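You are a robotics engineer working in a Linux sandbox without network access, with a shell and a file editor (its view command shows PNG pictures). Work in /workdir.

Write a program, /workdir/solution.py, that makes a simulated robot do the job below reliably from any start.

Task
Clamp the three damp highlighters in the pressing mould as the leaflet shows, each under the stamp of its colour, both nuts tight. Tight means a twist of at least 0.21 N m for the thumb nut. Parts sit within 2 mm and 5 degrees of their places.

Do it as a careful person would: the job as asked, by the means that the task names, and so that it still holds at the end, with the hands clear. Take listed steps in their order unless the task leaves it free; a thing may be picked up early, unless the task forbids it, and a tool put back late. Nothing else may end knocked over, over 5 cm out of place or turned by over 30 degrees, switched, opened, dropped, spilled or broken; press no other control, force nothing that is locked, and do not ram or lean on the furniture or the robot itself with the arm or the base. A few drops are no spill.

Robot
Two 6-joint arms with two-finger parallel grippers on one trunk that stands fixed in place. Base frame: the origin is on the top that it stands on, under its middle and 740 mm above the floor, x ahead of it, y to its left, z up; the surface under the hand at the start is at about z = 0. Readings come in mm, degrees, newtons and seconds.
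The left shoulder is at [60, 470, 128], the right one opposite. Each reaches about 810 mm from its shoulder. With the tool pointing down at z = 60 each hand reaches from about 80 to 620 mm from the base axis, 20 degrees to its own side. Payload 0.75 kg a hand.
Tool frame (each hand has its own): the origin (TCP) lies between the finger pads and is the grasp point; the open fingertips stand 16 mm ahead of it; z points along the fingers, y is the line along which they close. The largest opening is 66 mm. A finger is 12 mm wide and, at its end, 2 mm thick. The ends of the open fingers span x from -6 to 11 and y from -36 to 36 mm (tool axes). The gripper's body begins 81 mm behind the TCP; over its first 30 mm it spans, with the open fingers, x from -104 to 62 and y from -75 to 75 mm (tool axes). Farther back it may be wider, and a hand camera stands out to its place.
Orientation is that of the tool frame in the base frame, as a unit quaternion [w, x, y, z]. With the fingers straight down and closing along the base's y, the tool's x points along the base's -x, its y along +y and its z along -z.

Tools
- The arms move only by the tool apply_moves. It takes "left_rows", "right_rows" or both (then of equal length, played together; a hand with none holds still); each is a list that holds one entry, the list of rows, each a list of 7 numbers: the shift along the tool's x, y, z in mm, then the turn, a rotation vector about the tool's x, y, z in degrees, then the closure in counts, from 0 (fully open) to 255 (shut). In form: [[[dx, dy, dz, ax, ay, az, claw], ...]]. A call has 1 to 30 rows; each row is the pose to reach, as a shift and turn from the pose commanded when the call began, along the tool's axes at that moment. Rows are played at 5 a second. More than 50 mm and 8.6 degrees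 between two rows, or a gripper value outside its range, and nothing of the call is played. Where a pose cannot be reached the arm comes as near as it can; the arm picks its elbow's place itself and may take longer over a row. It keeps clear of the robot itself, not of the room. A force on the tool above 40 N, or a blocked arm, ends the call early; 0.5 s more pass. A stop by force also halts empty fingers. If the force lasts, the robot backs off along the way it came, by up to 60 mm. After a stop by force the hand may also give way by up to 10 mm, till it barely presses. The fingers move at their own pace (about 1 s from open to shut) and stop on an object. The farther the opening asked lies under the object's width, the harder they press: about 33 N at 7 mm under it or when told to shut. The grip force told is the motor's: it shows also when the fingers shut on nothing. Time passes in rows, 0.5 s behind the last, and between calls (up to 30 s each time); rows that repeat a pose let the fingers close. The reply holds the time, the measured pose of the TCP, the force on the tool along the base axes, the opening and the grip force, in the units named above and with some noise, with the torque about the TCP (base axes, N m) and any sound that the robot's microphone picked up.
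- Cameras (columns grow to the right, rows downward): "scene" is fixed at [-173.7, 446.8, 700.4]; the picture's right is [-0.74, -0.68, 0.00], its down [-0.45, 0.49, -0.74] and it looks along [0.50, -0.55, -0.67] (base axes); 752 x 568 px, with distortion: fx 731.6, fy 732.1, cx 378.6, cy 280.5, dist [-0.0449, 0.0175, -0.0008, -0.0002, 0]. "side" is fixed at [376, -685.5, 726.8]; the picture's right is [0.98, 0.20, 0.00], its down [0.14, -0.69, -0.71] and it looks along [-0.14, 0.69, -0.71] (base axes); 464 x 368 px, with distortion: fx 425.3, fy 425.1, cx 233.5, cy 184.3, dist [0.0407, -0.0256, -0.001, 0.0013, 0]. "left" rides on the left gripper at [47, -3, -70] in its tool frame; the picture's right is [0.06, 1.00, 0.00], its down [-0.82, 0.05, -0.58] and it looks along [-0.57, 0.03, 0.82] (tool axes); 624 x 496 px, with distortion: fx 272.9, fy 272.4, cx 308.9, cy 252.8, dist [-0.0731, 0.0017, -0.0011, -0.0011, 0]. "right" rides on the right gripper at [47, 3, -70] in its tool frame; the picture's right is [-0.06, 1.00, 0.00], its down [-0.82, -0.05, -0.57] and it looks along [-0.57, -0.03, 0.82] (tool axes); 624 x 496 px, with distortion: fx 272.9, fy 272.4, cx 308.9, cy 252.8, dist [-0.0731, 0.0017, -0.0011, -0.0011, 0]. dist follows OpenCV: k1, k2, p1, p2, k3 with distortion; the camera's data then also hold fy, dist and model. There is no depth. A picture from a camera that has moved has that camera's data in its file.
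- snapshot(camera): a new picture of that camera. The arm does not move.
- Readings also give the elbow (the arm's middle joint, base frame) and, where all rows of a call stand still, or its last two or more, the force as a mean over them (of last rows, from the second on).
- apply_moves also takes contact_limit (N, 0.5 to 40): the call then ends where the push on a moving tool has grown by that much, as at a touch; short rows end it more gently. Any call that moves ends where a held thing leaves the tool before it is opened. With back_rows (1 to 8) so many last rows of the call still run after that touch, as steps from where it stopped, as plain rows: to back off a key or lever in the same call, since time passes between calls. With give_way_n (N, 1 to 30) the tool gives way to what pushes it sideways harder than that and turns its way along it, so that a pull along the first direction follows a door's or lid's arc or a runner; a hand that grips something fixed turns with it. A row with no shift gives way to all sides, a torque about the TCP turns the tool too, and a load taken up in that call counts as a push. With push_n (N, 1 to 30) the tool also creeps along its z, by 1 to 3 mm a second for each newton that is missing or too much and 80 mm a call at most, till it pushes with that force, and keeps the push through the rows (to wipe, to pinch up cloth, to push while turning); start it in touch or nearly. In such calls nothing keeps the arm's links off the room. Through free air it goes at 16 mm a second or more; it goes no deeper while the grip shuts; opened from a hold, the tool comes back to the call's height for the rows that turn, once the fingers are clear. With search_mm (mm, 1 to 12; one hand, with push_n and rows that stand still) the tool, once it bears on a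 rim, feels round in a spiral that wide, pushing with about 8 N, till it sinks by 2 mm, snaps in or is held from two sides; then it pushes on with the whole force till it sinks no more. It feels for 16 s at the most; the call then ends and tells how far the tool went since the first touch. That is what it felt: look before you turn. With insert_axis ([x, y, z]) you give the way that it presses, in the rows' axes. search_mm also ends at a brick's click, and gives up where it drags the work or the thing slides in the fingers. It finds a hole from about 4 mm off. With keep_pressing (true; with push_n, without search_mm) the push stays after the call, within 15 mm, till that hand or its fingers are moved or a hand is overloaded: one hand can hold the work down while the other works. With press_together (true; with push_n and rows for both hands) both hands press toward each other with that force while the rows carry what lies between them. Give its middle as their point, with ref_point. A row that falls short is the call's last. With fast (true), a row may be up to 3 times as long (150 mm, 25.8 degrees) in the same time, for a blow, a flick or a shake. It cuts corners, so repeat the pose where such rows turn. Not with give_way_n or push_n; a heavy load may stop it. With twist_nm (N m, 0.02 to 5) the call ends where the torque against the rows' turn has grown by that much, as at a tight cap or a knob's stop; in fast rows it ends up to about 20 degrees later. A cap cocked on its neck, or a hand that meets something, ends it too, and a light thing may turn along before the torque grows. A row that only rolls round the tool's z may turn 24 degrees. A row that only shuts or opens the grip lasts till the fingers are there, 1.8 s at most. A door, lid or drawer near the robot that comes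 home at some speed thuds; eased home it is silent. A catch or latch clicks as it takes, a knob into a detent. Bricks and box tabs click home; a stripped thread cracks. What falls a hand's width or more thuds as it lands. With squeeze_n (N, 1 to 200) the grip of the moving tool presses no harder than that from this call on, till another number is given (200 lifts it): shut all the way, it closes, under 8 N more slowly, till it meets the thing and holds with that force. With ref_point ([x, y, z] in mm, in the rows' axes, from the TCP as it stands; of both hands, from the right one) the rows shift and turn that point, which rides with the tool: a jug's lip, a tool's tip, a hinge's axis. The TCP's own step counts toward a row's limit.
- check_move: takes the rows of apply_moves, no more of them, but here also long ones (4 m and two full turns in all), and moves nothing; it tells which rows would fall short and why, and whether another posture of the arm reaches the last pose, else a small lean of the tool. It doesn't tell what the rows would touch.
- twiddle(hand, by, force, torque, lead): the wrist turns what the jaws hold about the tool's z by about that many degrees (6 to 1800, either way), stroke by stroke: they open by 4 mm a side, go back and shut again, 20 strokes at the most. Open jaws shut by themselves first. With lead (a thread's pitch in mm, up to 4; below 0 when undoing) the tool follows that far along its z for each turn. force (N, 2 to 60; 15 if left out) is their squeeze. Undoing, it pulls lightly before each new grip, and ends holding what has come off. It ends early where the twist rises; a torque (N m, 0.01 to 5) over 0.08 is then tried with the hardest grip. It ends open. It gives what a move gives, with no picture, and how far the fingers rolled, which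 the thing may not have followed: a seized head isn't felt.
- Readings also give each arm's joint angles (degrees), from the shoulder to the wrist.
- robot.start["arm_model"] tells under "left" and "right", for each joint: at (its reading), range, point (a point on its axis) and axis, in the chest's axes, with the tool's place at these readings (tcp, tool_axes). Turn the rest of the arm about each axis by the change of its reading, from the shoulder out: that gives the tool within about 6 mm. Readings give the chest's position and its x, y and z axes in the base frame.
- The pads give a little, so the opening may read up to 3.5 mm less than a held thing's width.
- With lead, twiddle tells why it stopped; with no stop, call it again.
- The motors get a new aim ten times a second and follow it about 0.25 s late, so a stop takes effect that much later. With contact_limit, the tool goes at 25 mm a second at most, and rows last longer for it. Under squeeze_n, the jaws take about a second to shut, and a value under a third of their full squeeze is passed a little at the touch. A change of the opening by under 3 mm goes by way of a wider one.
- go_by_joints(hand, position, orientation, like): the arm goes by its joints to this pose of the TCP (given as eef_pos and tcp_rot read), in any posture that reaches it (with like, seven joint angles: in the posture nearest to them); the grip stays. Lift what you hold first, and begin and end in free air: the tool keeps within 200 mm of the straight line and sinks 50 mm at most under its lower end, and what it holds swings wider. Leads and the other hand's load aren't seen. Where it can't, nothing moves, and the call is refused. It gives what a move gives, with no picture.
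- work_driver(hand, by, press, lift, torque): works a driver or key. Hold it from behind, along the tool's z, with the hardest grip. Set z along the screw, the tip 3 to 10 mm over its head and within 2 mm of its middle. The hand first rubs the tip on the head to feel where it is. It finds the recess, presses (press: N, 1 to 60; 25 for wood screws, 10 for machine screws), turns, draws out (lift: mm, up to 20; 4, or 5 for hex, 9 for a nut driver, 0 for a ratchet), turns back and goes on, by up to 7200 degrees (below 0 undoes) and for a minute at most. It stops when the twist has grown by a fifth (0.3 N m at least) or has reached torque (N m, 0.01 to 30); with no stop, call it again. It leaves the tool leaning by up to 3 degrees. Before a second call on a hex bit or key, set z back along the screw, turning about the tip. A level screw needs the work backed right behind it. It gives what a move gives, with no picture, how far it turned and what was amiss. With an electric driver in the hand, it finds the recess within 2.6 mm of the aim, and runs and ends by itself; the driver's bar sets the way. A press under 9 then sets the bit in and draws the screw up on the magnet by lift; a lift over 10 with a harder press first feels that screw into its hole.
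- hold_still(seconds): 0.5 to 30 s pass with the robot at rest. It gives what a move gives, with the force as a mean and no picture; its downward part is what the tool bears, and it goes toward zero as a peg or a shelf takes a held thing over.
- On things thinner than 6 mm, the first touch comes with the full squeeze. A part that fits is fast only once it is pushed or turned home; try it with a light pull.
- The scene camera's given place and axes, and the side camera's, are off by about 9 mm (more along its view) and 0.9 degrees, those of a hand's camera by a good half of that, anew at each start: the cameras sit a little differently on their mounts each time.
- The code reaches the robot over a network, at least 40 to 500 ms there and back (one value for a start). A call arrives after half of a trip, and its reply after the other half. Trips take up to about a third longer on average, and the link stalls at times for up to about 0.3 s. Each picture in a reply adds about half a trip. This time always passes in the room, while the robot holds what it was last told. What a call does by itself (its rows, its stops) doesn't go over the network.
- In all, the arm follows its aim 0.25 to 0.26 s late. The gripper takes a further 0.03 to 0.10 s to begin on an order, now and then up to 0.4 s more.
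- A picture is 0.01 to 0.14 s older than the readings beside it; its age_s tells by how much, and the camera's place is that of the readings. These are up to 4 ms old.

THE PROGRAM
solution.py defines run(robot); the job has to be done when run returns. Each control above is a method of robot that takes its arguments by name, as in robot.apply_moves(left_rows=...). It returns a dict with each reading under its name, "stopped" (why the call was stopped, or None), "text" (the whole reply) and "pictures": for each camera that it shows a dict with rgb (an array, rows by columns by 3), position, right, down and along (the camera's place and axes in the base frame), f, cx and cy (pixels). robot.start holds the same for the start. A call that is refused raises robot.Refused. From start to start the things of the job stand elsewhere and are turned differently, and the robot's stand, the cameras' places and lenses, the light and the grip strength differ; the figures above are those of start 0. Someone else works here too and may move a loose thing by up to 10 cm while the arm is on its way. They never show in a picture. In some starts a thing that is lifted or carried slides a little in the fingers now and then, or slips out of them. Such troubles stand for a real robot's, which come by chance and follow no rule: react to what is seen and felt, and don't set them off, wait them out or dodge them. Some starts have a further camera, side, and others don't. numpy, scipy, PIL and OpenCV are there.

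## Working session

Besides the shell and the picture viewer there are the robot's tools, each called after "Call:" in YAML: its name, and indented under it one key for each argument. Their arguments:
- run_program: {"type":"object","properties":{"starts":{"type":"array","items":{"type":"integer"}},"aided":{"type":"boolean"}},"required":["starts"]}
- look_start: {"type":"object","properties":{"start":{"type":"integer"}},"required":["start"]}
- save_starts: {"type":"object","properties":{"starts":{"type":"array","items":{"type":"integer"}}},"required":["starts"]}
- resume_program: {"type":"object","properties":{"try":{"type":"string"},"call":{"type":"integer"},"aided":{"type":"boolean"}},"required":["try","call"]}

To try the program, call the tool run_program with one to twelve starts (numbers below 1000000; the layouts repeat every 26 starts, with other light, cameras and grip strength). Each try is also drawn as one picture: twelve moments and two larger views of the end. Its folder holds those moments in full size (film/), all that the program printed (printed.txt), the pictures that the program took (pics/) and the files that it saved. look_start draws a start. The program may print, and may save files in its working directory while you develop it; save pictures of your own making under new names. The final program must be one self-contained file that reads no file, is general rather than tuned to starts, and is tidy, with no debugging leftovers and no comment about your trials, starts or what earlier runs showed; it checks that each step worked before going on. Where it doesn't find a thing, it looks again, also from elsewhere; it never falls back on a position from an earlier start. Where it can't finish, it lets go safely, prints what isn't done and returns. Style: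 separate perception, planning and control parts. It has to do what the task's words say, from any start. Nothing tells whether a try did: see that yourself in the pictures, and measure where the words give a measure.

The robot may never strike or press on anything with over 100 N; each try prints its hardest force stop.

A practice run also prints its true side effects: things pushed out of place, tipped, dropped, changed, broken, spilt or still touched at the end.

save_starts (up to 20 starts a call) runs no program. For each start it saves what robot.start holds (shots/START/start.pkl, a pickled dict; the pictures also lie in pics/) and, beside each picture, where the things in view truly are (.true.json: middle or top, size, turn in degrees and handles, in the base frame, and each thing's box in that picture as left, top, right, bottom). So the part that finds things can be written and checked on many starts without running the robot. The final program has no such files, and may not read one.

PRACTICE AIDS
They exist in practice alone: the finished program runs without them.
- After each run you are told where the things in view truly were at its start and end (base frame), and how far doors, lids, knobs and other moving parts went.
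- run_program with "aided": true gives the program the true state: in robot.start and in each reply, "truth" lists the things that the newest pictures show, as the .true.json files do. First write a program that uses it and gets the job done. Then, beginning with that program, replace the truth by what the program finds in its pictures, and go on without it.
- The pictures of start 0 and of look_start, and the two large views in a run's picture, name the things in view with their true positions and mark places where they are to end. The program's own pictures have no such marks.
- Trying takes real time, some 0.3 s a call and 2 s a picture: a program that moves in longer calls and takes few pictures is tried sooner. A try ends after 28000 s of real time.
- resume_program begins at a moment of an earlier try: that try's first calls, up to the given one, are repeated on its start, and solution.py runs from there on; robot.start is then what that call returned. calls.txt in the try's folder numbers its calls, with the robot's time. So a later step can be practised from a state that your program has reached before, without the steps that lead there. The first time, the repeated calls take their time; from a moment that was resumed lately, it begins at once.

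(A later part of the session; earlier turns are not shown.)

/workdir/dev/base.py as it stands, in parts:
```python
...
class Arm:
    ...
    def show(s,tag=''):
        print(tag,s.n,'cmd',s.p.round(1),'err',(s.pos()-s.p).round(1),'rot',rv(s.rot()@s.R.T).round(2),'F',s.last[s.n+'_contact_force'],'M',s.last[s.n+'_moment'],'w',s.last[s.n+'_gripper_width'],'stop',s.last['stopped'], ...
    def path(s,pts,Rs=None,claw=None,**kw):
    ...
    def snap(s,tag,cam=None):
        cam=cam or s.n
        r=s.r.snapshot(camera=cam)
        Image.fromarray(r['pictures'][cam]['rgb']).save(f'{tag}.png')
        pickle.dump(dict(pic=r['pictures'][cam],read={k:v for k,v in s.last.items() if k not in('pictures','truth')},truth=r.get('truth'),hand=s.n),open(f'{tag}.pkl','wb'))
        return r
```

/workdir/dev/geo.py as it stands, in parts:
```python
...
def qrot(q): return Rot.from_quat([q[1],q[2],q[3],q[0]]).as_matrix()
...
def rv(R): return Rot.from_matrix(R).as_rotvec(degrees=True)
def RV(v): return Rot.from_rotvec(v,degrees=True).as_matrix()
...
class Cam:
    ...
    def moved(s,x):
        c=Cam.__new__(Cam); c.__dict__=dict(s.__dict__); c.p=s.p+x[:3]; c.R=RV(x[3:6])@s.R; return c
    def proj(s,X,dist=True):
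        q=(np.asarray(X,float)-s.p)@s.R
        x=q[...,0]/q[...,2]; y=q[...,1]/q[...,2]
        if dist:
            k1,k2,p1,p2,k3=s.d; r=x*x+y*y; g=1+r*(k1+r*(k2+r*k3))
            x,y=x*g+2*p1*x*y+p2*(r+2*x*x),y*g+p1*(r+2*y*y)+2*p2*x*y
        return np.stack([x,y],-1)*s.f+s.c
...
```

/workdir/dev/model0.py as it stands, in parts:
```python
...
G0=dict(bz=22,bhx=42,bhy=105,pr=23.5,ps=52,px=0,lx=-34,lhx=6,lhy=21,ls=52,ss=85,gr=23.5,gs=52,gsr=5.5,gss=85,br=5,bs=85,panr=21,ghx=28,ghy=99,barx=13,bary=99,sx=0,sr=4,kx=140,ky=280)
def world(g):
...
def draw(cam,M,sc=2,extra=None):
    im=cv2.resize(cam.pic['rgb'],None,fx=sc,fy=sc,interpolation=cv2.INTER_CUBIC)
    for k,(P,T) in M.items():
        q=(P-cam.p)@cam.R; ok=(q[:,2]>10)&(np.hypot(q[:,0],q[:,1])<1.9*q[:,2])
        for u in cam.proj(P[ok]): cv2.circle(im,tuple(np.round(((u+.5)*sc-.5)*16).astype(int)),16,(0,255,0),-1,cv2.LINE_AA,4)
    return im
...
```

View /workdir/pics/t1.png

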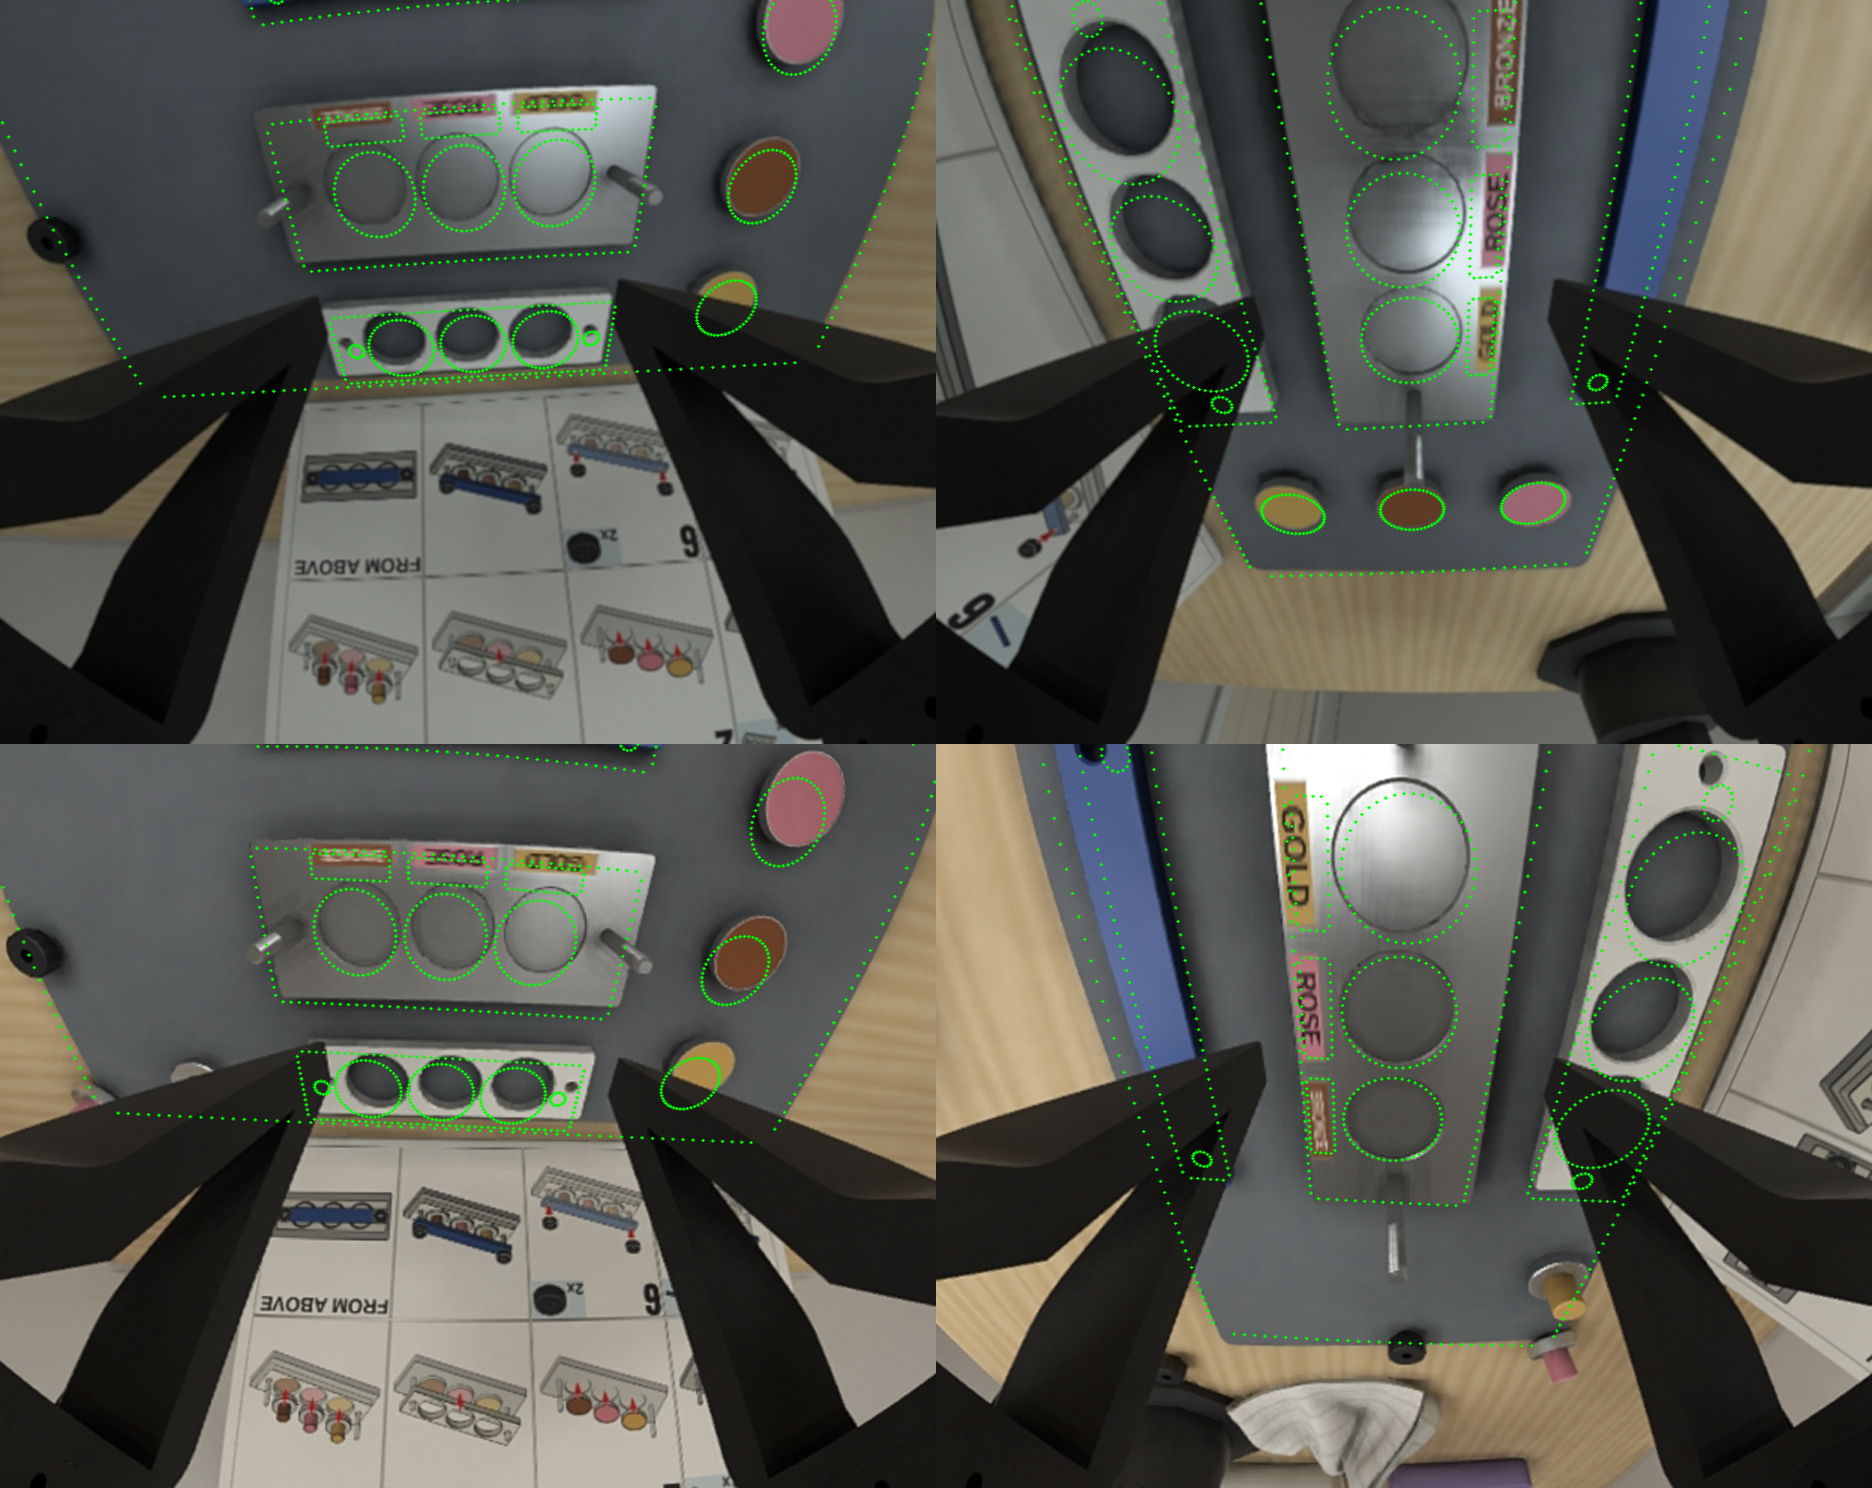

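```bash
cd /workdir/dev; cat > ba0.py <<'E'
from model0 import *
from PIL import Image
import scipy.sparse as sp
def chans(rgb):
    f=rgb.astype(np.float32); s=f.sum(2)+30
    lum=f.mean(2)/100
    warm=(f[...,0]-f[...,2]*0.5-f[...,1]*0.5)/100
    yel=(f[...,0]-f[...,2])/100
    ridge=ndi.gaussian_filter(lum,0.7)
    dark=ndi.binary_dilation(ndi.binary_opening(ndi.gaussian_filter(f.mean(2),1)<36,iterations=2),iterations=3)
    return dict(lum=lum,warm=warm*1.5,yel=yel,blue=-yel,ridge=ridge,dark=dark)
def kind(k):
    if k.startswith('pan') or k.startswith('label'): return 'warm',1
    if k.startswith('pocket'): return 'ridge',0
    if k[:2] in('gh','gs'): return 'lum',-1
    if k=='plate': return 'lum',1
    if k=='bar': return 'blue',1
    if k[:2]=='bs': return 'blue',-1
    if k=='board': return 'yel',-1
    if k=='base': return 'lum',0
def search(cam,ch,M,rng):
    out={}
    for k,(P,T) in M.items():
        c,pol=kind(k)
        q=(P-cam.p)@cam.R; ok=(q[:,2]>10)&(np.hypot(q[:,0],q[:,1])<1.8*q[:,2])
        inw=np.cross([0,0,1],T)
        if k[:2] in('gh','gs','bs'): ok&=((cam.p-P)*inw).sum(1)<0.1*(cam.p[2]-P[:,2])
        if k in('plate','bar','base','board'): ok&=((cam.p-P)*inw).sum(1)>0
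        idx=np.where(ok)[0]
        if not len(idx): continue
        u=cam.proj(P[idx]); t=cam.proj(P[idx]+T[idx]*.1)-u; t/=np.linalg.norm(t,axis=1)[:,None]
        n=np.c_[-t[:,1],t[:,0]]; n*=np.sign(((cam.proj(P[idx]+inw[idx]*.1)-u)*n).sum(1))[:,None]
        s=np.arange(-rng-2,rng+2.01,.25)
        prof=0
        for o in(-1,0,1):
            U=u[:,None]+s[None,:,None]*n[:,None]+o*t[:,None]
            prof=prof+ndi.map_coordinates(ch[c],[U[...,1],U[...,0]],order=1,mode='nearest')/3
        g=ndi.gaussian_filter1d(prof,3,axis=1,order=1)*4 if c!='ridge' else np.abs(ndi.gaussian_filter1d(prof,4,axis=1,order=2))*16*2
        g=g*pol if pol else np.abs(g)
        g2=(g*np.exp(-.5*(s/rng/0.8)**2))[:,8:-8]; j=g2.argmax(1)+8; r=np.arange(len(j))
        for _ in range(4): j=np.clip(j+(g[r,j+1]>g[r,j]).astype(int)-(g[r,j-1]>g[r,j]),2,len(s)-3)
        a,b,c_=g[r,j-1],g[r,j],g[r,j+1]; off=s[j]+.25*np.clip(.5*(a-c_)/(a-2*b+c_-1e-9),-1,1)
        m=u+off[:,None]*n
        good=(b>0.02)&(m[:,0]>3)&(m[:,0]<620)&(m[:,1]>3)&(m[:,1]<492)&(np.abs(off)<rng)
        good&=~ch['dark'][np.clip(m[:,1].astype(int),0,495),np.clip(m[:,0].astype(int),0,623)]
        good&=~ch['dark'][np.clip(u[:,1].astype(int),0,495),np.clip(u[:,0].astype(int),0,623)]
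        out[k]=(idx[good],m[good],n[good])
    return out
def resid(cam,M,obs): return np.concatenate([((cam.proj(M[k][0][i])-m)*n).sum(1) for k,(i,m,n) in obs.items()])
def fit(cam,ch,M,x,rngs):
    for rng in rngs:
        obs=search(cam.moved(x),ch,M,rng)
        x=least_squares(lambda x:np.r_[resid(cam.moved(x),M,obs),x[:3]/20,x[3:]/10],x,loss='cauchy',f_scale=rng/5).x
    return x,obs
if __name__=='__main__':
    names=['v00','v01','v02','v03','v04','v05','v07','v08','v09','v10','v11','v12','v13','v14','v21','v22','v23','v26','v27','v28','v30','v31','f0','f1','f2','g0','g1','h0','h1','h2','h3','h4','h5']
    D=[pickle.load(open(f'../runs/004_start0/{n}.pkl','rb')) for n in names]
    cams=[Cam(d['pic']) for d in D]; chs=[chans(d['pic']['rgb']) for d in D]
    g=dict(G0); g.update(bz=23,gr=22.5,ps=53,gs=53,ls=53,gss=88,bs=88); X=np.zeros((len(D),6))
    keys=[k for k in g if k not in('ss','sx','sr','kx','ky','ghx','ghy')]
    for it,rngs in enumerate([[20,15,10,6],[8,5,3],[4,2],[2],[2]]):
        M=world(g); O=[]
        for i in range(len(D)):
            X[i],o=fit(cams[i],chs[i],M,X[i],rngs); O.append(o)
        for _ in range(3):
            M=world(g); Mg=[world({**g,k:g[k]+1e-3}) for k in keys]; H=np.eye(len(keys))*1e-3; b=np.zeros(len(keys)); back=[]
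            for i in range(len(D)):
                c=cams[i].moved(X[i]); r=resid(c,M,O[i]); w=1/(1+(r/(rngs[-1]/5))**2)
                Jg=np.array([(resid(c,m,O[i])-r)/1e-3 for m in Mg]).T
                Jx=np.array([(resid(cams[i].moved(X[i]+1e-3*e),M,O[i])-r)/1e-3 for e in np.eye(6)]).T
                A=np.linalg.inv(Jx.T@(w[:,None]*Jx)+1e-3*np.eye(6)); B=Jx.T@(w[:,None]*Jg); bx=Jx.T@(w*r)
                H+=Jg.T@(w[:,None]*Jg)-B.T@A@B; b+=Jg.T@(w*r)-B.T@A@bx; back.append((A,B,bx))
            dg=-np.linalg.solve(H,b)
            for k,v in zip(keys,dg): g[k]+=v
            for i,(A,B,bx) in enumerate(back): X[i]-=A@(bx+B@dg)
        print({k:round(float(g[k]),2) for k in keys})
    M=world(g)
    for i,n in enumerate(names):
        r=resid(cams[i].moved(X[i]),M,O[i]); print(n,X[i],len(r),np.median(np.abs(r)).round(2),np.array(D[i]['read'][D[i]['hand']+'_joint angles']))
    pickle.dump((g,names,X),open('ba0.pkl','wb'))
    ims=[draw(cams[i].moved(X[i]),M,1.5) for i in (0,5,8,11)]
    Image.fromarray(np.vstack([np.hstack(ims[:2]),np.hstack(ims[2:])])).save('../pics/t1.png')
E
time python3 ba0.py
```

```text
{'bz': 24.2, 'bhx': 41.69, 'bhy': 104.58, 'pr': 22.45, 'ps': 51.78, 'px': -0.31, 'lx': -34.96, 'lhx': 5.0, 'lhy': 21.18, 'ls': 52.13, 'gr': 22.82, 'gs': 52.0, 'gsr': 4.9, 'gss': 87.16, 'br': 4.46, 'bs': 86.47, 'panr': 21.24, 'barx': 13.02, 'bary': 98.82}
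{'bz': 24.46, 'bhx': 41.62, 'bhy': 104.38, 'pr': 22.33, 'ps': 51.56, 'px': -0.41, 'lx': -34.92, 'lhx': 4.99, 'lhy': 21.15, 'ls': 52.05, 'gr': 22.84, 'gs': 52.0, 'gsr': 4.86, 'gss': 87.09, 'br': 4.27, 'bs': 86.15, 'panr': 21.25, 'barx': 13.04, 'bary': 98.79}
{'bz': 24.52, 'bhx': 41.6, 'bhy': 104.32, 'pr': 22.31, 'ps': 51.51, 'px': -0.46, 'lx': -34.92, 'lhx': 4.98, 'lhy': 21.14, 'ls': 52.01, 'gr': 22.86, 'gs': 52.0, 'gsr': 4.87, 'gss': 87.08, 'br': 4.33, 'bs': 86.22, 'panr': 21.25, 'barx': 13.04, 'bary': 98.77}
{'bz': 24.53, 'bhx': 41.59, 'bhy': 104.31, 'pr': 22.3, 'ps': 51.5, 'px': -0.47, 'lx': -34.92, 'lhx': 4.98, 'lhy': 21.14, 'ls': 52.01, 'gr': 22.87, 'gs': 52.0, 'gsr': 4.87, 'gss': 87.08, 'br': 4.44, 'bs': 86.36, 'panr': 21.25, 'barx': 13.04, 'bary': 98.77}
{'bz': 24.54, 'bhx': 41.59, 'bhy': 104.3, 'pr': 22.3, 'ps': 51.5, 'px': -0.48, 'lx': -34.92, 'lhx': 4.98, 'lhy': 21.14, 'ls': 52.01, 'gr': 22.87, 'gs': 52.0, 'gsr': 4.87, 'gss': 87.08, 'br': 4.48, 'bs': 86.36, 'panr': 21.25, 'barx': 13.04, 'bary': 98.77}
v00 [-1.03  2.3  -5.14  0.17 -1.84  0.32] 617 0.17 [ 62.7  35.    0.   42.7   0.  101.9  62.8]
v01 [-0.16  6.01 -4.62  0.02 -1.7   0.58] 625 0.16 [63.  35.   0.  52.9 -0.2 93.1 18.2]
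v02 [-2.82  8.25 -3.78 -0.07 -1.71  0.74] 600 0.2 [ 63.   34.9   0.   58.3  -0.2  87.6 -26.7]
v03 [-3.59  7.83 -4.91 -0.07 -1.7   0.63] 647 0.2 [ 65.2  47.7   0.   38.2  -6.5 107.2 -26.2]
v04 [-2.41  8.19 -3.83 -0.12 -1.64  1.01] 515 0.27 [ 63.   37.2   0.   65.5  -0.2  79.2 -27. ]
v05 [-2.33  8.   -3.55 -0.11 -1.64  1.08] 470 0.26 [ 63.   37.1   0.   68.7  -0.2  74.4 -27. ]
v07 [ 0.08  2.06 -5.12  0.06 -1.68  0.72] 492 0.19 [63.  35.5  0.  59.  -0.2 87.3 62.6]
v08 [ 0.1   1.89 -4.91  0.08 -1.62  0.87] 406 0.22 [63.  35.4  0.  66.2 -0.2 77.9 62.8]
v09 [ 0.24  1.89 -4.82  0.08 -1.54  0.98] 367 0.26 [63.  36.7  0.  68.7 -0.2 74.1 62.8]
v10 [ 0.09  2.34 -2.02  0.41 -1.2   1.54] 350 0.32 [ 76.   30.4   0.   83.4 -21.5  64.4  85.1]
v11 [-0.76  2.07 -5.2   0.01 -1.91  0.59] 464 0.19 [59.8 37.7  0.  51.3 -0.3 90.5 59.8]
v12 [-0.51  1.32 -5.22 -0.07 -2.04  0.7 ] 125 0.3 [53.6 51.   0.  38.4 -0.1 90.4 53.5]
v13 [-2.49  8.03 -3.41 -0.46 -1.77  0.74] 351 0.24 [ 52.4  48.1   0.   47.9   0.   85.7 -37.4]
v14 [-2.85  8.06 -3.67 -0.3  -1.67  0.33] 536 0.2 [ 52.4  48.3   0.   29.    0.  102.8 -37.5]
v21 [ 1.78  2.5  -3.62 -0.45 -1.62  0.96] 345 0.25 [ 54.8  -4.4   0.  109.7  -0.1  74.2  54.4]
v22 [-0.07  1.83 -5.25  0.46 -1.61  0.77] 573 0.23 [73.6 24.4  0.  70.3 -0.1 85.  73.3]
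v23 [ 0.13  1.53 -5.31  0.47 -1.55  1.08] 508 0.23 [73.6 27.7  0.  79.4 -0.2 72.2 73.3]
v26 [-4.11 -4.06 -4.87  0.28 -2.52 -1.52] 643 0.17 [ 63.4  39.2   0.   35.6  -0.1 105.3  63.2]
v27 [-3.56 -4.57 -2.68  0.34 -2.27 -2.22] 513 0.25 [ 63.6  38.2   0.   54.2  -0.4  89.4 -26.3]
v28 [-3.19 -4.83 -2.59  0.34 -2.19 -2.64] 396 0.31 [ 63.8  40.    0.   60.2  -0.4  79.3 -26.1]
v30 [-0.7  -4.23 -1.87  0.82 -2.12 -2.93] 713 0.21 [ 51.7   8.9   0.   98.9  -0.4  73.3 -38.1]
v31 [-0.43 -4.76 -2.2   0.71 -1.94 -3.41] 650 0.22 [ 51.7  12.4   0.  106.7  -0.4  59.9 -38.1]
f0 [ 0.28  2.22 -5.18  0.01 -1.69  0.72] 512 0.15 [61.8 29.   0.  66.4  0.  84.5 61.8]
f1 [ 0.16  2.42 -4.9   0.01 -1.71  0.74] 556 0.16 [61.3 29.7  0.  65.2  0.  84.7 61.4]
f2 [ 0.56  2.29 -4.64 -0.02 -1.61  0.76] 490 0.17 [62.1 29.8  0.  66.1  0.  84.5 62.1]
g0 [ 0.37  2.41 -4.91 -0.02 -1.62  0.74] 492 0.16 [61.9 29.8  0.  66.3  0.  84.3 61.9]
g1 [ 0.45  2.22 -4.91 -0.   -1.64  0.74] 493 0.16 [61.7 29.8  0.  66.1  0.  84.4 61.8]
h0 [ 0.47  2.26 -4.8  -0.04 -1.61  0.77] 472 0.19 [61.8 31.   0.  65.5  0.  84.7 61.8]
h1 [ 0.24  2.3  -4.85 -0.02 -1.62  0.74] 507 0.15 [62.1 29.4  0.  66.4  0.  84.2 62.2]
h2 [ 0.45  2.32 -4.89 -0.02 -1.6   0.78] 472 0.17 [62.  31.4  0.  65.7  0.  84.6 62.1]
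h3 [ 0.49  2.21 -4.89 -0.   -1.68  0.76] 517 0.16 [61.7 28.8  0.  66.8  0.  84.  61.7]
h4 [ 0.18  2.17 -4.68  0.01 -1.73  0.71] 540 0.16 [61.8 28.9  0.  65.6  0.  84.7 61.8]
h5 [ 0.24  2.16 -5.23 -0.   -1.65  0.74] 497 0.17 [61.8 29.5  0.  66.5  0.  84.1 61.8]
real	1m6.885s
user	1m6.153s
sys	0m0.677s
```

View /workdir/pics/t1.png

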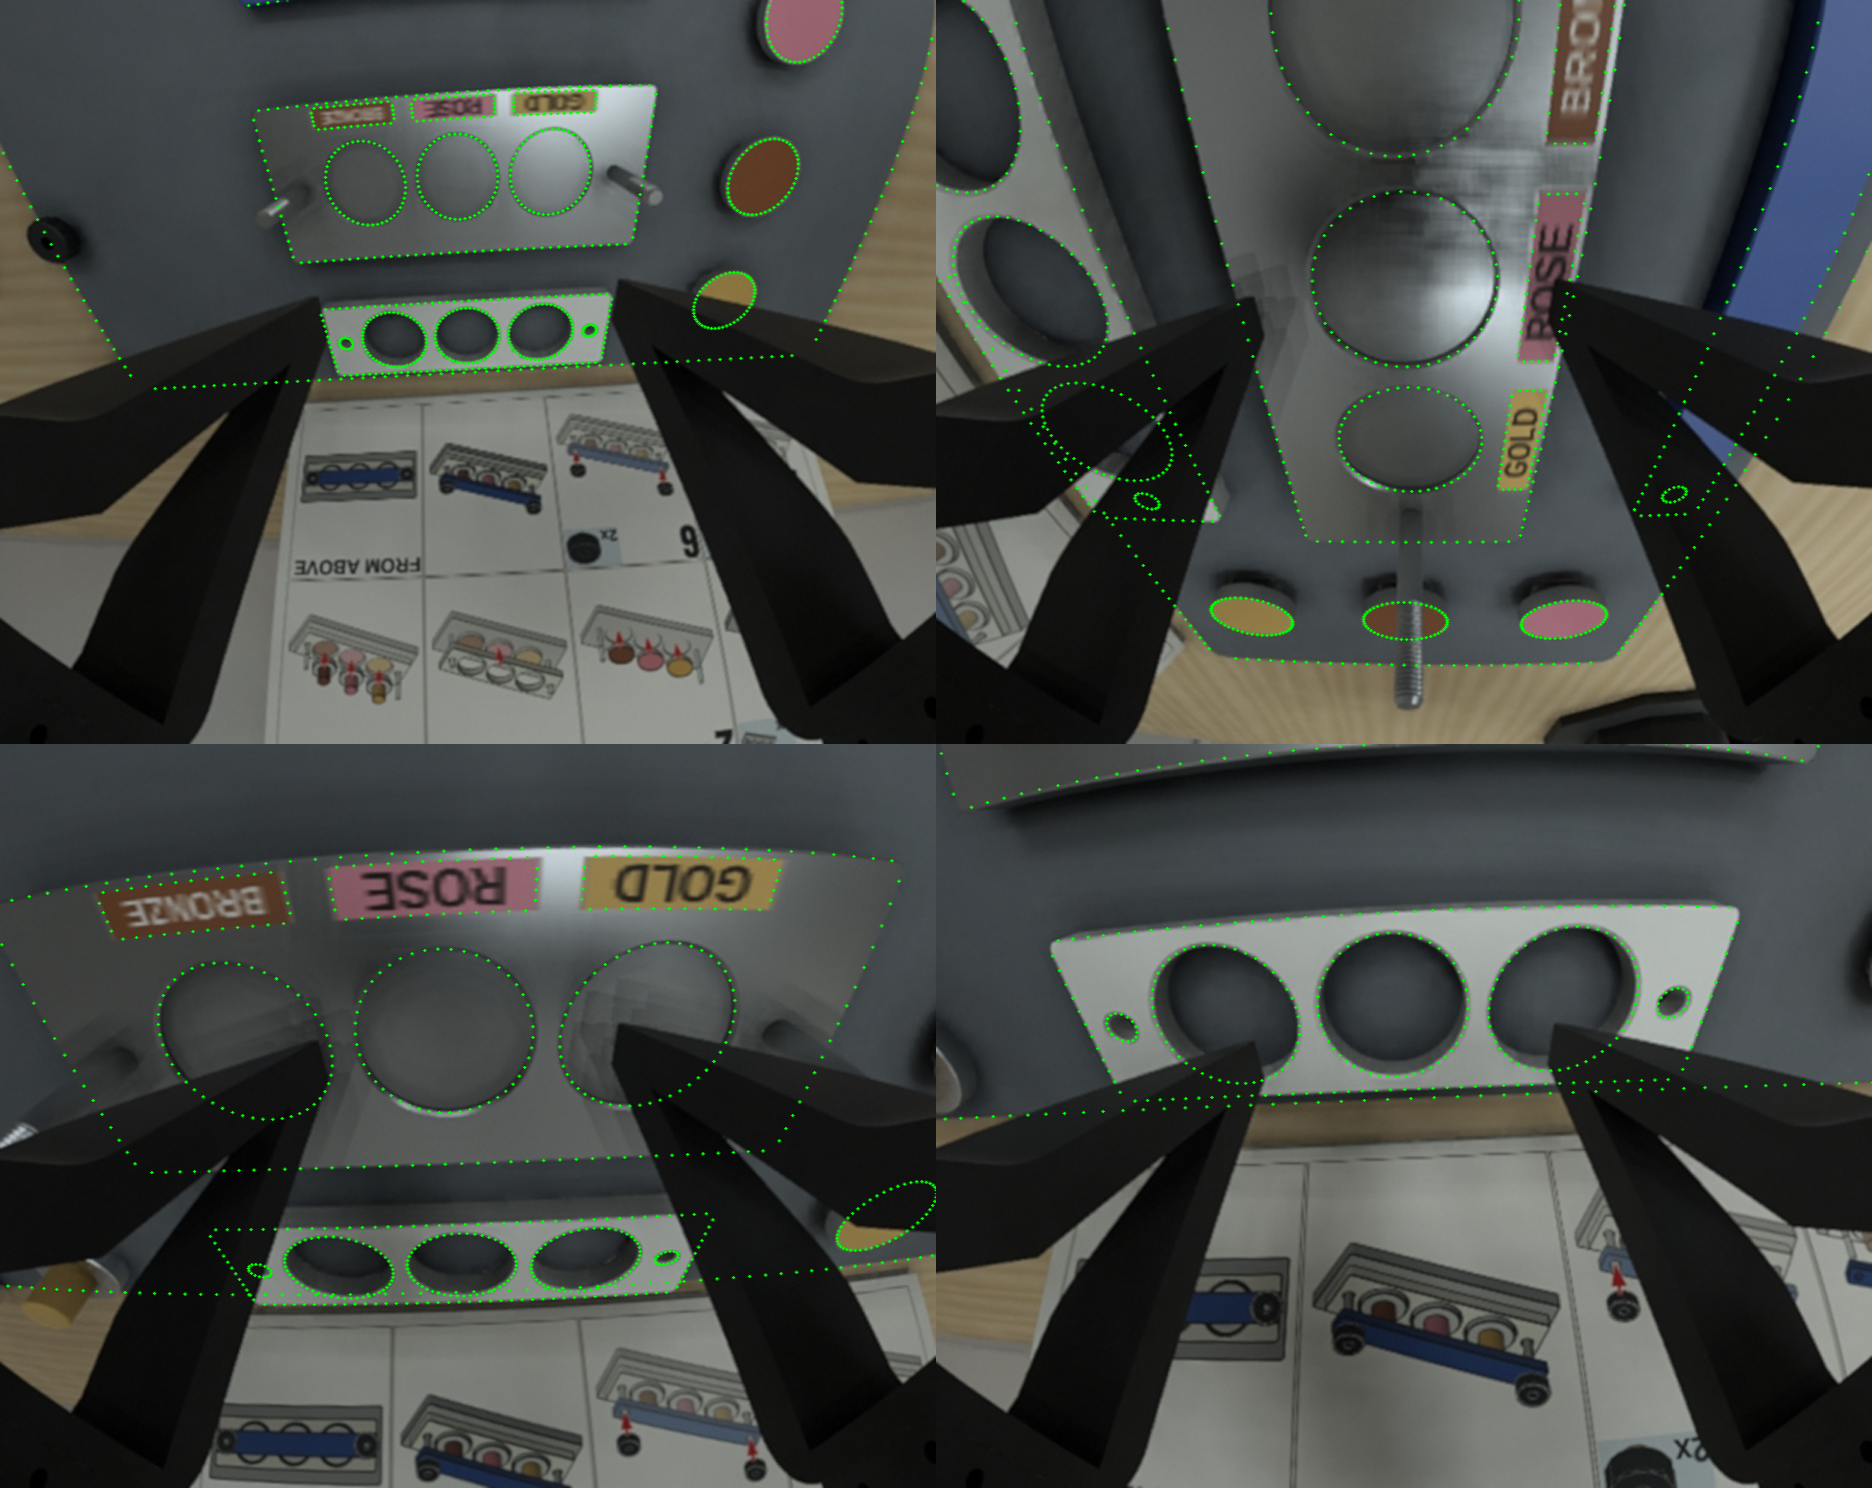

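```bash
cd /workdir/dev; cat > kin0.py <<'E'
from geo import *
st=pickle.load(open('../shots/0/start.pkl','rb'))
g,names,X=pickle.load(open('ba0.pkl','rb'))
J=[0,1,3,4,5,6]
def twists(hand,q):
    m=st['arm_model'][hand]; R=np.eye(3); t=np.array(st['chest position'],float); A=[];P=[]
    for j in J:
        a=np.array(m['axis'][j]); a/=np.linalg.norm(a); p=np.array(m['point'][j])
        A.append(R@a); P.append(R@p+t); Rj=RV(a*(q[j]-m['at'][j])); t=t+R@(p-Rj@p); R=R@Rj
    return np.array(A),np.array(P),R@np.array(m['tcp'])+t,R@np.array(m['tool_axes']).T
rows=[];Y=[];nm=[]
for n,x in zip(names,X):
    d=pickle.load(open(f'../runs/004_start0/{n}.pkl','rb'))
    if d['hand']!='right' or n in('v12',): continue
    c=Cam(d['pic']); rd=d['read']; A,P,tcp,Rt=twists('right',rd['right_joint angles'])
    R=qrot(rd['right_tcp_rot'])
    if n in('v00','v02','v10','v21'): print(tcp-rd['right_eef_pos'],rv(Rt@R.T),R.T@(c.p-rd['right_eef_pos']),(R.T@c.R).T.round(4).tolist())
    Jq=np.vstack([np.cross(A,c.p-P).T*np.pi/180,A.T])
    com=[(P[1]+P[2])/2,(P[2]+P[4])/2,P[4]+(tcp-P[4])*.45]; ms=[1,1,1]
    tau=np.array([sum(np.cross(com[k]-P[j],[0,0,-ms[k]])@A[j] for k in range(3) if k>=[0,0,1,2,2,2][j]) for j in range(6)])/1000
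    Jm=np.block([[R,np.zeros((3,3))],[np.zeros((3,3)),R]])
    rows.append(np.hstack([Jq,Jm,Jq[:,1:5]*tau[1:5]]));Y.append(x);nm.append(n)
Y=np.array(Y); w=np.array([1,1,1,4,4,4])/0.3
for label,sig in [('no sag',[2]*6+[4]*3+[.6]*3+[1e-5]*4),('sag',[2]*6+[4]*3+[.6]*3+[3,3,10,10])]:
    A=np.vstack([r*w[:,None] for r in rows]+[np.diag(1/np.array(sig))]); b=np.r_[(Y*w).ravel(),np.zeros(len(sig))]
    s=np.linalg.lstsq(A,b,rcond=None)[0]; print(label,s,'\n sd',np.sqrt(np.diag(np.linalg.inv(A.T@A))))
    E=np.array([y-r@s for r,y in zip(rows,Y)]); print(E.std(0))
for n,e in zip(nm,E): print(n,e)
E
python3 kin0.py
```

```text
[ 0.41  0.19 -0.46] [ 0.11  0.12 -0.03] [ 45.78   3.19 -71.16] [[-0.0595, 0.9982, -0.0026], [-0.8174, -0.0502, -0.5739], [-0.573, -0.0321, 0.8189]]
[-0.29 -0.13 -0.81] [-0.04 -0.06 -0.01] [ 47.02   1.94 -70.9 ] [[-0.0597, 0.9982, 0.0011], [-0.8162, -0.0482, -0.5758], [-0.5747, -0.0352, 0.8176]]
[ 0.16  0.11 -0.65] [ 0.03 -0.    0.06] [ 46.59   2.98 -70.81] [[-0.055, 0.9985, -0.0027], [-0.8145, -0.0465, -0.5783], [-0.5775, -0.0296, 0.8158]]
[ 0.22 -0.34 -0.6 ] [-0.12 -0.06  0.04] [ 46.26   3.25 -71.16] [[-0.059, 0.9983, 0.0002], [-0.8163, -0.0481, -0.5757], [-0.5747, -0.0341, 0.8177]]
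no sag [ 0.97  0.02 -0.01 -1.55 -0.77  0.24 -3.86 -0.85  3.45 -0.05  0.06  0.12  0.   -0.    0.    0.  ] 
 sd [0.01 0.03 0.06 0.02 0.07 0.57 0.09 0.48 0.35 0.02 0.02 0.57 0.   0.   0.   0.  ]
[0.4  0.5  0.31 0.08 0.08 0.03]
sag [ 0.97 -0.07  0.32 -1.56 -0.72  0.21 -3.87 -0.82  3.79 -0.05  0.06  0.15  0.08 -0.86  6.13  1.51] 
 sd [0.01 0.09 0.42 0.02 0.07 0.57 0.09 0.48 0.38 0.03 0.02 0.57 0.08 0.98 2.38 3.4 ]
[0.39 0.5  0.29 0.08 0.08 0.04]
v00 [-0.92 -0.49 -0.21  0.14 -0.2   0.04]
v01 [ 0.12  0.36  0.03  0.05 -0.03  0.03]
v02 [-0.38  0.45 -0.12  0.02 -0.02  0.04]
v03 [-0.2   0.88 -0.22 -0.08  0.04  0.04]
v04 [-0.08  0.42 -0.01 -0.04  0.02  0.05]
v05 [-0.09  0.1   0.12 -0.04 -0.01  0.04]
v07 [ 0.24 -0.33 -0.1   0.04  0.   -0.01]
v08 [ 0.21 -0.52 -0.01  0.04  0.02 -0.06]
v09 [ 0.41 -0.46  0.1   0.04  0.07 -0.05]
v10 [-0.09  0.11  0.11 -0.15  0.05  0.09]
v11 [-0.73 -0.85 -0.31  0.07 -0.24  0.  ]
v13 [-0.3  -0.79  0.19 -0.04 -0.12 -0.03]
v14 [-0.24 -0.84 -0.22  0.1  -0.05  0.07]
v21 [-1.26  1.52  1.09 -0.28 -0.   -0.06]
v22 [ 0.03  0.3  -0.45  0.11  0.04  0.03]
v23 [ 0.42  0.19 -0.47  0.11  0.03  0.  ]
f0 [-0.01 -0.15 -0.29  0.01 -0.02 -0.04]
f1 [-0.13 -0.03 -0.03  0.03 -0.04 -0.01]
f2 [ 0.3  -0.03  0.31 -0.02  0.07 -0.01]
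g0 [ 0.12  0.07  0.01 -0.02  0.05 -0.03]
g1 [ 0.21 -0.13  0.02  0.    0.03 -0.03]
h0 [ 0.27 -0.04  0.18 -0.04  0.07 -0.02]
h1 [-0.02 -0.05  0.03 -0.02  0.05 -0.03]
h2 [ 0.31  0.07  0.13 -0.02  0.07 -0.02]
h3 [ 0.17 -0.17 -0.01  0.   -0.01 -0.  ]
h4 [-0.14 -0.26  0.17  0.01 -0.06 -0.03]
h5 [-0.02 -0.2  -0.32  0.    0.02 -0.04]
```

```bash
cd /workdir/dev; cat > fr0.py <<'E'
from geo import *
import re
st=pickle.load(open('../shots/0/start.pkl','rb'))
J=[0,1,3,4,5,6]
def twists(hand,q):
    m=st['arm_model'][hand]; R=np.eye(3); t=np.array(st['chest position'],float); A=[];P=[]
    for j in J:
        a=np.array(m['axis'][j]); a/=np.linalg.norm(a); p=np.array(m['point'][j])
        A.append(R@a); P.append(R@p+t); Rj=RV(a*(q[j]-m['at'][j])); t=t+R@(p-Rj@p); R=R@Rj
    return np.array(A),np.array(P),R@np.array(m['tcp'])+t,R@np.array(m['tool_axes']).T
L=[l for l in open('../runs/004_start0/printed.txt') if 'cmd' in l]
names=['h%d'%i for i in range(6)]+['v%02d'%i for i in range(26)]+[None]+['v%02d'%i for i in range(26,33)]
prev=None
for n,l in zip(names,L[-len(names):]):
    if n is None: continue
    d=pickle.load(open(f'../runs/004_start0/{n}.pkl','rb')); h=d['hand']; q=np.array(d['read'][h+'_joint angles'])
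    v=[np.array(x.replace(',',' ').split(),float) for x in re.findall(r'\[([^\]]*)\]',l)[:5]]
    A,P,tcp,Rt=twists(h,q); Jq=np.vstack([np.cross(A,tcp-P).T*np.pi/180,A.T])
    e=np.linalg.solve(Jq,np.r_[v[1],v[2]]); tau=np.vstack([np.cross(A,tcp-P).T/1000,A.T]).T@np.r_[v[3],v[4]]
    print(n,'dq',(q[J]-prev).round(0) if prev is not None else '','e',e,'tau',tau); prev=q[J]
for s in range(0,26,3):
    t=pickle.load(open(f'../shots/{s}/start.pkl','rb'))
    for h in('left','right'):
        c=Cam(t['pictures'][h]); R=qrot(t[h+'_tcp_rot']); print(s,h,R.T@(c.p-t[h+'_eef_pos']),rv(R.T@c.R),c.f,c.c,c.d[:2]*100,c.pic['rgb'].shape,t[h+'_gripper_width'],t[h+'_eef_pos'],t['arm_model'][h]['point'][1])
E
python3 fr0.py
```

```text
h0 dq  e [-0.08  1.37 -0.51 -0.14  0.37  0.05] tau [-0.14 -0.87 -2.   -0.02 -1.2   0.01]
h1 dq [ 0. -2.  1.  0. -0.  0.] e [ 0.24 -0.26  0.43 -0.15 -0.13  0.37] tau [-0.05  0.86  1.65 -0.03  0.9  -0.01]
h2 dq [-0.  2. -1.  0.  0. -0.] e [ 0.14  1.7  -0.31 -0.08  0.25  0.26] tau [-0.42 -0.24 -2.09 -0.14 -1.62  0.02]
h3 dq [-0. -3.  1.  0. -1. -0.] e [-0.13 -0.82  0.79 -0.14 -0.43 -0.01] tau [-0.27  0.78  1.96 -0.1   1.23 -0.01]
h4 dq [ 0.  0. -1.  0.  1.  0.] e [-0.09 -0.76 -0.33 -0.08  0.27  0.03] tau [-0.   -0.93 -0.84 -0.   -0.18 -0.02]
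h5 dq [ 0.  1.  1.  0. -1.  0.] e [-0.08 -0.19  0.63 -0.05 -0.34 -0.07] tau [-0.4   0.61  1.65 -0.19  1.02 -0.02]
v00 dq [  1.   6. -24.   0.  18.   1.] e [-0.14 -0.62  0.33 -0.2  -0.07 -0.07] tau [-0.36  1.17  2.2  -0.13  1.65 -0.02]
v01 dq [  0.   0.  10.  -0.  -9. -45.] e [ 0.01  1.01 -0.06 -0.23  0.01  0.33] tau [-0.24 -0.92 -1.96 -0.01 -1.32  0.04]
v02 dq [  0.  -0.   5.   0.  -6. -45.] e [ 0.01  1.03 -0.63 -0.11  0.36  0.34] tau [ 0.2  -0.63 -1.66  0.04 -1.13  0.01]
v03 dq [  2.  13. -20.  -6.  20.   0.] e [-0.14 -0.65  0.44 -0.03 -0.23 -0.23] tau [-0.36  1.5   2.33  0.03  1.72 -0.  ]
v04 dq [ -2. -10.  27.   6. -28.  -1.] e [ 0.06  1.92 -0.48 -0.12  0.41  0.09] tau [ 0.5  -0.11 -1.85  0.22 -1.47 -0.  ]
v05 dq [ 0. -0.  3.  0. -5.  0.] e [ 0.01  0.07 -0.23 -0.11  0.19  0.04] tau [-0.12 -0.18 -0.89 -0.   -0.61 -0.  ]
v06 dq [ 0. -2. -9.  0. 13.  0.] e [ 0.08  1.7   0.72 -0.3  -0.4   0.11] tau [-0.24  1.49  0.84 -0.05 -0.09 -0.04]
v07 dq [ 0. -0. -0.  0.  0. 90.] e [ 0.05  1.64  0.15 -0.28  0.   -0.26] tau [ 0.35  0.32  0.45  0.11  0.17 -0.03]
v08 dq [ 0. -0.  7.  0. -9.  0.] e [ 0.06 -0.44 -0.83 -0.26  0.75 -0.12] tau [ 0.04 -0.69 -0.61  0.   -0.13 -0.03]
v09 dq [ 0.  1.  2.  0. -4.  0.] e [ 0.05 -0.59 -0.65 -0.21  0.62 -0.12] tau [ 0.13 -0.51 -0.6   0.   -0.19 -0.01]
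v10 dq [ 13.  -6.  15. -21. -10.  22.] e [-0.32  1.75 -0.57  0.12  0.31 -0.12] tau [-0.1  -0.21 -1.78 -0.22 -1.13  0.03]
v11 dq [-16.   7. -32.  21.  26. -25.] e [ 0.22 -0.82  0.62 -0.38 -0.28  0.32] tau [ 0.57  0.72  1.92  0.14  1.45 -0.01]
v12 dq [ -6.  13. -13.   0.  -0.  -6.] e [ 0.11 -0.51  0.28 -0.19  0.09 -0.01] tau [-0.11  1.34  2.34 -0.05  1.89 -0.01]
v13 dq [ -1.  -3.  10.   0.  -5. -91.] e [ 0.11  2.31 -0.99  0.01  0.53  0.27] tau [ 0.8   0.06 -1.72  0.33 -1.82 -0.04]
v14 dq [  0.   0. -19.   0.  17.  -0.] e [ 0.03  0.09 -0.06  0.13  0.06  0.22] tau [ 0.26  1.55  1.91  0.08  1.46 -0.  ]
v15 dq [-14. -27.  58.   0. -30.  30.] e [ 0.17  1.68 -0.47  0.18  0.29 -0.43] tau [ 0.2  -0.06 -1.69  0.06 -1.14 -0.01]
v16 dq [-0.  0.  4.  0. -6.  0.] e [ 0.12 -0.65 -0.51  0.28  0.37 -0.42] tau [-0.26 -0.72 -0.86 -0.11 -0.23 -0.01]
v17 dq [ -2. -13.  29.   6. -33.  -6.] e [ 0.2   1.3  -0.65  0.2   0.55  0.14] tau [ 0.42 -0.04 -1.4   0.13 -0.65 -0.01]
v18 dq [  2. -10.   0.  -6.  29.   6.] e [-0.45  0.8   0.43  0.59 -0.17 -0.66] tau [-0.25  0.76  0.31 -0.11 -0.34  0.02]
v19 dq [ 0.  3.  4.  0. -9.  0.] e [-0.42 -0.99 -0.28  0.66  0.18 -0.62] tau [-0.1  -0.53 -0.61 -0.06 -0.02 -0.03]
v20 dq [ -4. -14.  25.  14. -34. -17.] e [-0.23  0.6  -0.31  1.76  0.35 -1.74] tau [ 0.1  -0.04 -1.34  0.03 -0.55 -0.04]
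v21 dq [ 21.   7. -39. -15.  54.  78.] e [-0.06 -0.96  0.47 -0.01 -0.08 -0.4 ] tau [-0.09  0.45  1.38 -0.08  0.57 -0.03]
v22 dq [ 19.  29. -39.   0.  11.  19.] e [-0.04 -0.57  0.48 -0.15 -0.2  -0.36] tau [-0.34  0.22  1.76 -0.08  1.26 -0.04]
v23 dq [  0.   3.   9.  -0. -13.   0.] e [-0.03 -0.6  -0.59 -0.17  0.55 -0.44] tau [-0.17 -1.14 -1.17 -0.05 -0.3   0.01]
v24 dq [ -1.  -2.  11.  -0.  -7. -90.] e [ 0.29  1.35 -0.2  -0.41  0.09  0.79] tau [-0.34  0.43 -1.13 -0.11 -0.91  0.02]
v25 dq [ -0.  -6. -19.   0.  26.  -0.] e [ 0.23  1.41  0.49 -0.46 -0.1   0.4 ] tau [-0.53  0.97  0.62 -0.22 -0.13  0.03]
v26 dq [ -9.  20. -35.   0.  14.  80.] e [-0.04  0.16 -0.77 -0.15  0.66 -0.19] tau [-0.48  0.74  1.86 -0.16  1.74 -0.02]
v27 dq [  0.  -1.  19.  -0. -16. -90.] e [ 0.13  2.04 -0.64 -0.5   0.34  0.31] tau [ 0.07 -0.54 -2.15  0.02 -1.77  0.05]
v28 dq [  0.   2.   6.   0. -10.   0.] e [-0.07 -0.52 -0.35 -0.45  0.3   0.01] tau [-0.14 -0.98 -0.56 -0.04  0.01 -0.05]
v29 dq [-0. -2. -5.  0. 10. -0.] e [ 0.2   2.12  0.16 -0.41  0.04  0.39] tau [-0.09  1.09  0.52  0.02 -0.17  0.02]
v30 dq [-12. -29.  44.   0. -16. -12.] e [ 0.18  1.33 -0.49 -0.32  0.36  0.44] tau [ 0.26 -0.21 -1.57  0.12 -0.92 -0.01]
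v31 dq [  0.   4.   8.   0. -13.   0.] e [ 0.09 -0.83 -0.39 -0.26  0.32  0.37] tau [-0.25 -0.67 -0.7  -0.12 -0.1  -0.01]
v32 dq [-21.  -8.  27.  55. -23. -65.] e [ 0.12  1.02 -0.71 -0.67  0.17  0.65] tau [-0.46  0.08 -1.58  0.24 -0.88 -0.03]
0 left [ 47.8   -3.23 -70.45] [-28.18 -26.39  83.64] [272.9 272.4] [308.9 252.8] [-7.31  0.17] (496, 624, 3) 65.9 [370.3, 195.0, 223.5] [60.0, 470.0, 0.0]
0 right [ 46.13   2.89 -71.06] [-26.84 -28.42  90.19] [272.9 272.4] [308.9 252.8] [-7.31  0.17] (496, 624, 3) 65.8 [335.0, -115.4, 223.1] [60.0, -470.0, 0.0]
3 left [ 46.82  -2.83 -70.54] [-28.1  -26.37  83.63] [272.9 272.4] [308.9 252.8] [-7.31  0.17] (496, 624, 3) 66.2 [308.6, 174.6, 250.9] [60.0, 470.0, 0.0]
3 right [ 48.06   2.89 -70.75] [-26.83 -28.6   90.21] [272.9 272.4] [308.9 252.8] [-7.31  0.17] (496, 624, 3) 65.9 [340.3, -98.1, 245.7] [60.0, -470.0, 0.0]
6 left [ 47.52  -2.94 -70.34] [-27.97 -26.31  83.66] [272.9 272.4] [308.9 252.8] [-7.31  0.17] (496, 624, 3) 66.1 [304.4, 181.2, 271.5] [60.0, 470.0, 0.0]
6 right [ 46.36   2.34 -70.56] [-26.77 -28.46  90.27] [272.9 272.4] [308.9 252.8] [-7.31  0.17] (496, 624, 3) 66.0 [341.9, -92.3, 222.4] [60.0, -470.0, 0.0]
9 left [ 47.3   -3.34 -70.26] [-28.14 -26.52  83.66] [272.9 272.4] [308.9 252.8] [-7.31  0.17] (496, 624, 3) 66.0 [303.2, 183.3, 262.1] [60.0, 470.0, 0.0]
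9 right [ 46.92   3.98 -71.16] [-26.87 -28.6   90.3 ] [272.9 272.4] [308.9 252.8] [-7.31  0.17] (496, 624, 3) 65.9 [276.6, -87.2, 271.7] [60.0, -470.0, 0.0]
12 left [ 47.12  -2.14 -70.34] [-27.98 -26.47  83.64] [272.9 272.4] [308.9 252.8] [-7.31  0.17] (496, 624, 3) 66.0 [367.3, 200.8, 224.2] [60.0, 470.0, 0.0]
12 right [ 48.08   1.98 -71.33] [-26.89 -28.55  90.29] [272.9 272.4] [308.9 252.8] [-7.31  0.17] (496, 624, 3) 66.4 [269.2, -109.8, 284.0] [60.0, -470.0, 0.0]
15 left [ 46.91  -3.18 -70.55] [-28.09 -26.33  83.66] [272.9 272.4] [308.9 252.8] [-7.31  0.17] (496, 624, 3) 66.3 [319.0, 154.7, 249.8] [60.0, 470.0, 0.0]
15 right [ 47.67   3.65 -71.07] [-26.9  -28.43  90.25] [272.9 272.4] [308.9 252.8] [-7.31  0.17] (496, 624, 3) 66.0 [273.9, -94.3, 268.6] [60.0, -470.0, 0.0]
18 left [ 47.12  -3.67 -70.44] [-28.2  -26.4   83.67] [272.9 272.4] [308.9 252.8] [-7.31  0.17] (496, 624, 3) 66.1 [332.4, 254.1, 274.4] [60.0, 470.0, 0.0]
18 right [ 47.07   4.19 -71.07] [-26.96 -28.57  90.26] [272.9 272.4] [308.9 252.8] [-7.31  0.17] (496, 624, 3) 66.1 [344.2, -84.0, 223.1] [60.0, -470.0, 0.0]
21 left [ 47.46  -2.03 -70.34] [-28.06 -26.5   83.6 ] [272.9 272.4] [308.9 252.8] [-7.31  0.17] (496, 624, 3) 65.7 [330.9, 125.9, 259.1] [60.0, 470.0, 0.0]
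21 right [ 47.77   1.72 -71.34] [-26.84 -28.59  90.15] [272.9 272.4] [308.9 252.8] [-7.31  0.17] (496, 624, 3) 65.9 [323.8, -143.7, 246.3] [60.0, -470.0, 0.0]
24 left [ 47.13  -2.49 -70.75] [-27.95 -26.44  83.57] [272.9 272.4] [308.9 252.8] [-7.31  0.17] (496, 624, 3) 65.8 [315.7, 160.8, 223.3] [60.0, 470.0, 0.0]
24 right [ 47.86   1.68 -71.04] [-26.74 -28.6   90.18] [272.9 272.4] [308.9 252.8] [-7.31  0.17] (496, 624, 3) 65.6 [336.4, -110.6, 222.8] [60.0, -470.0, 0.0]
```

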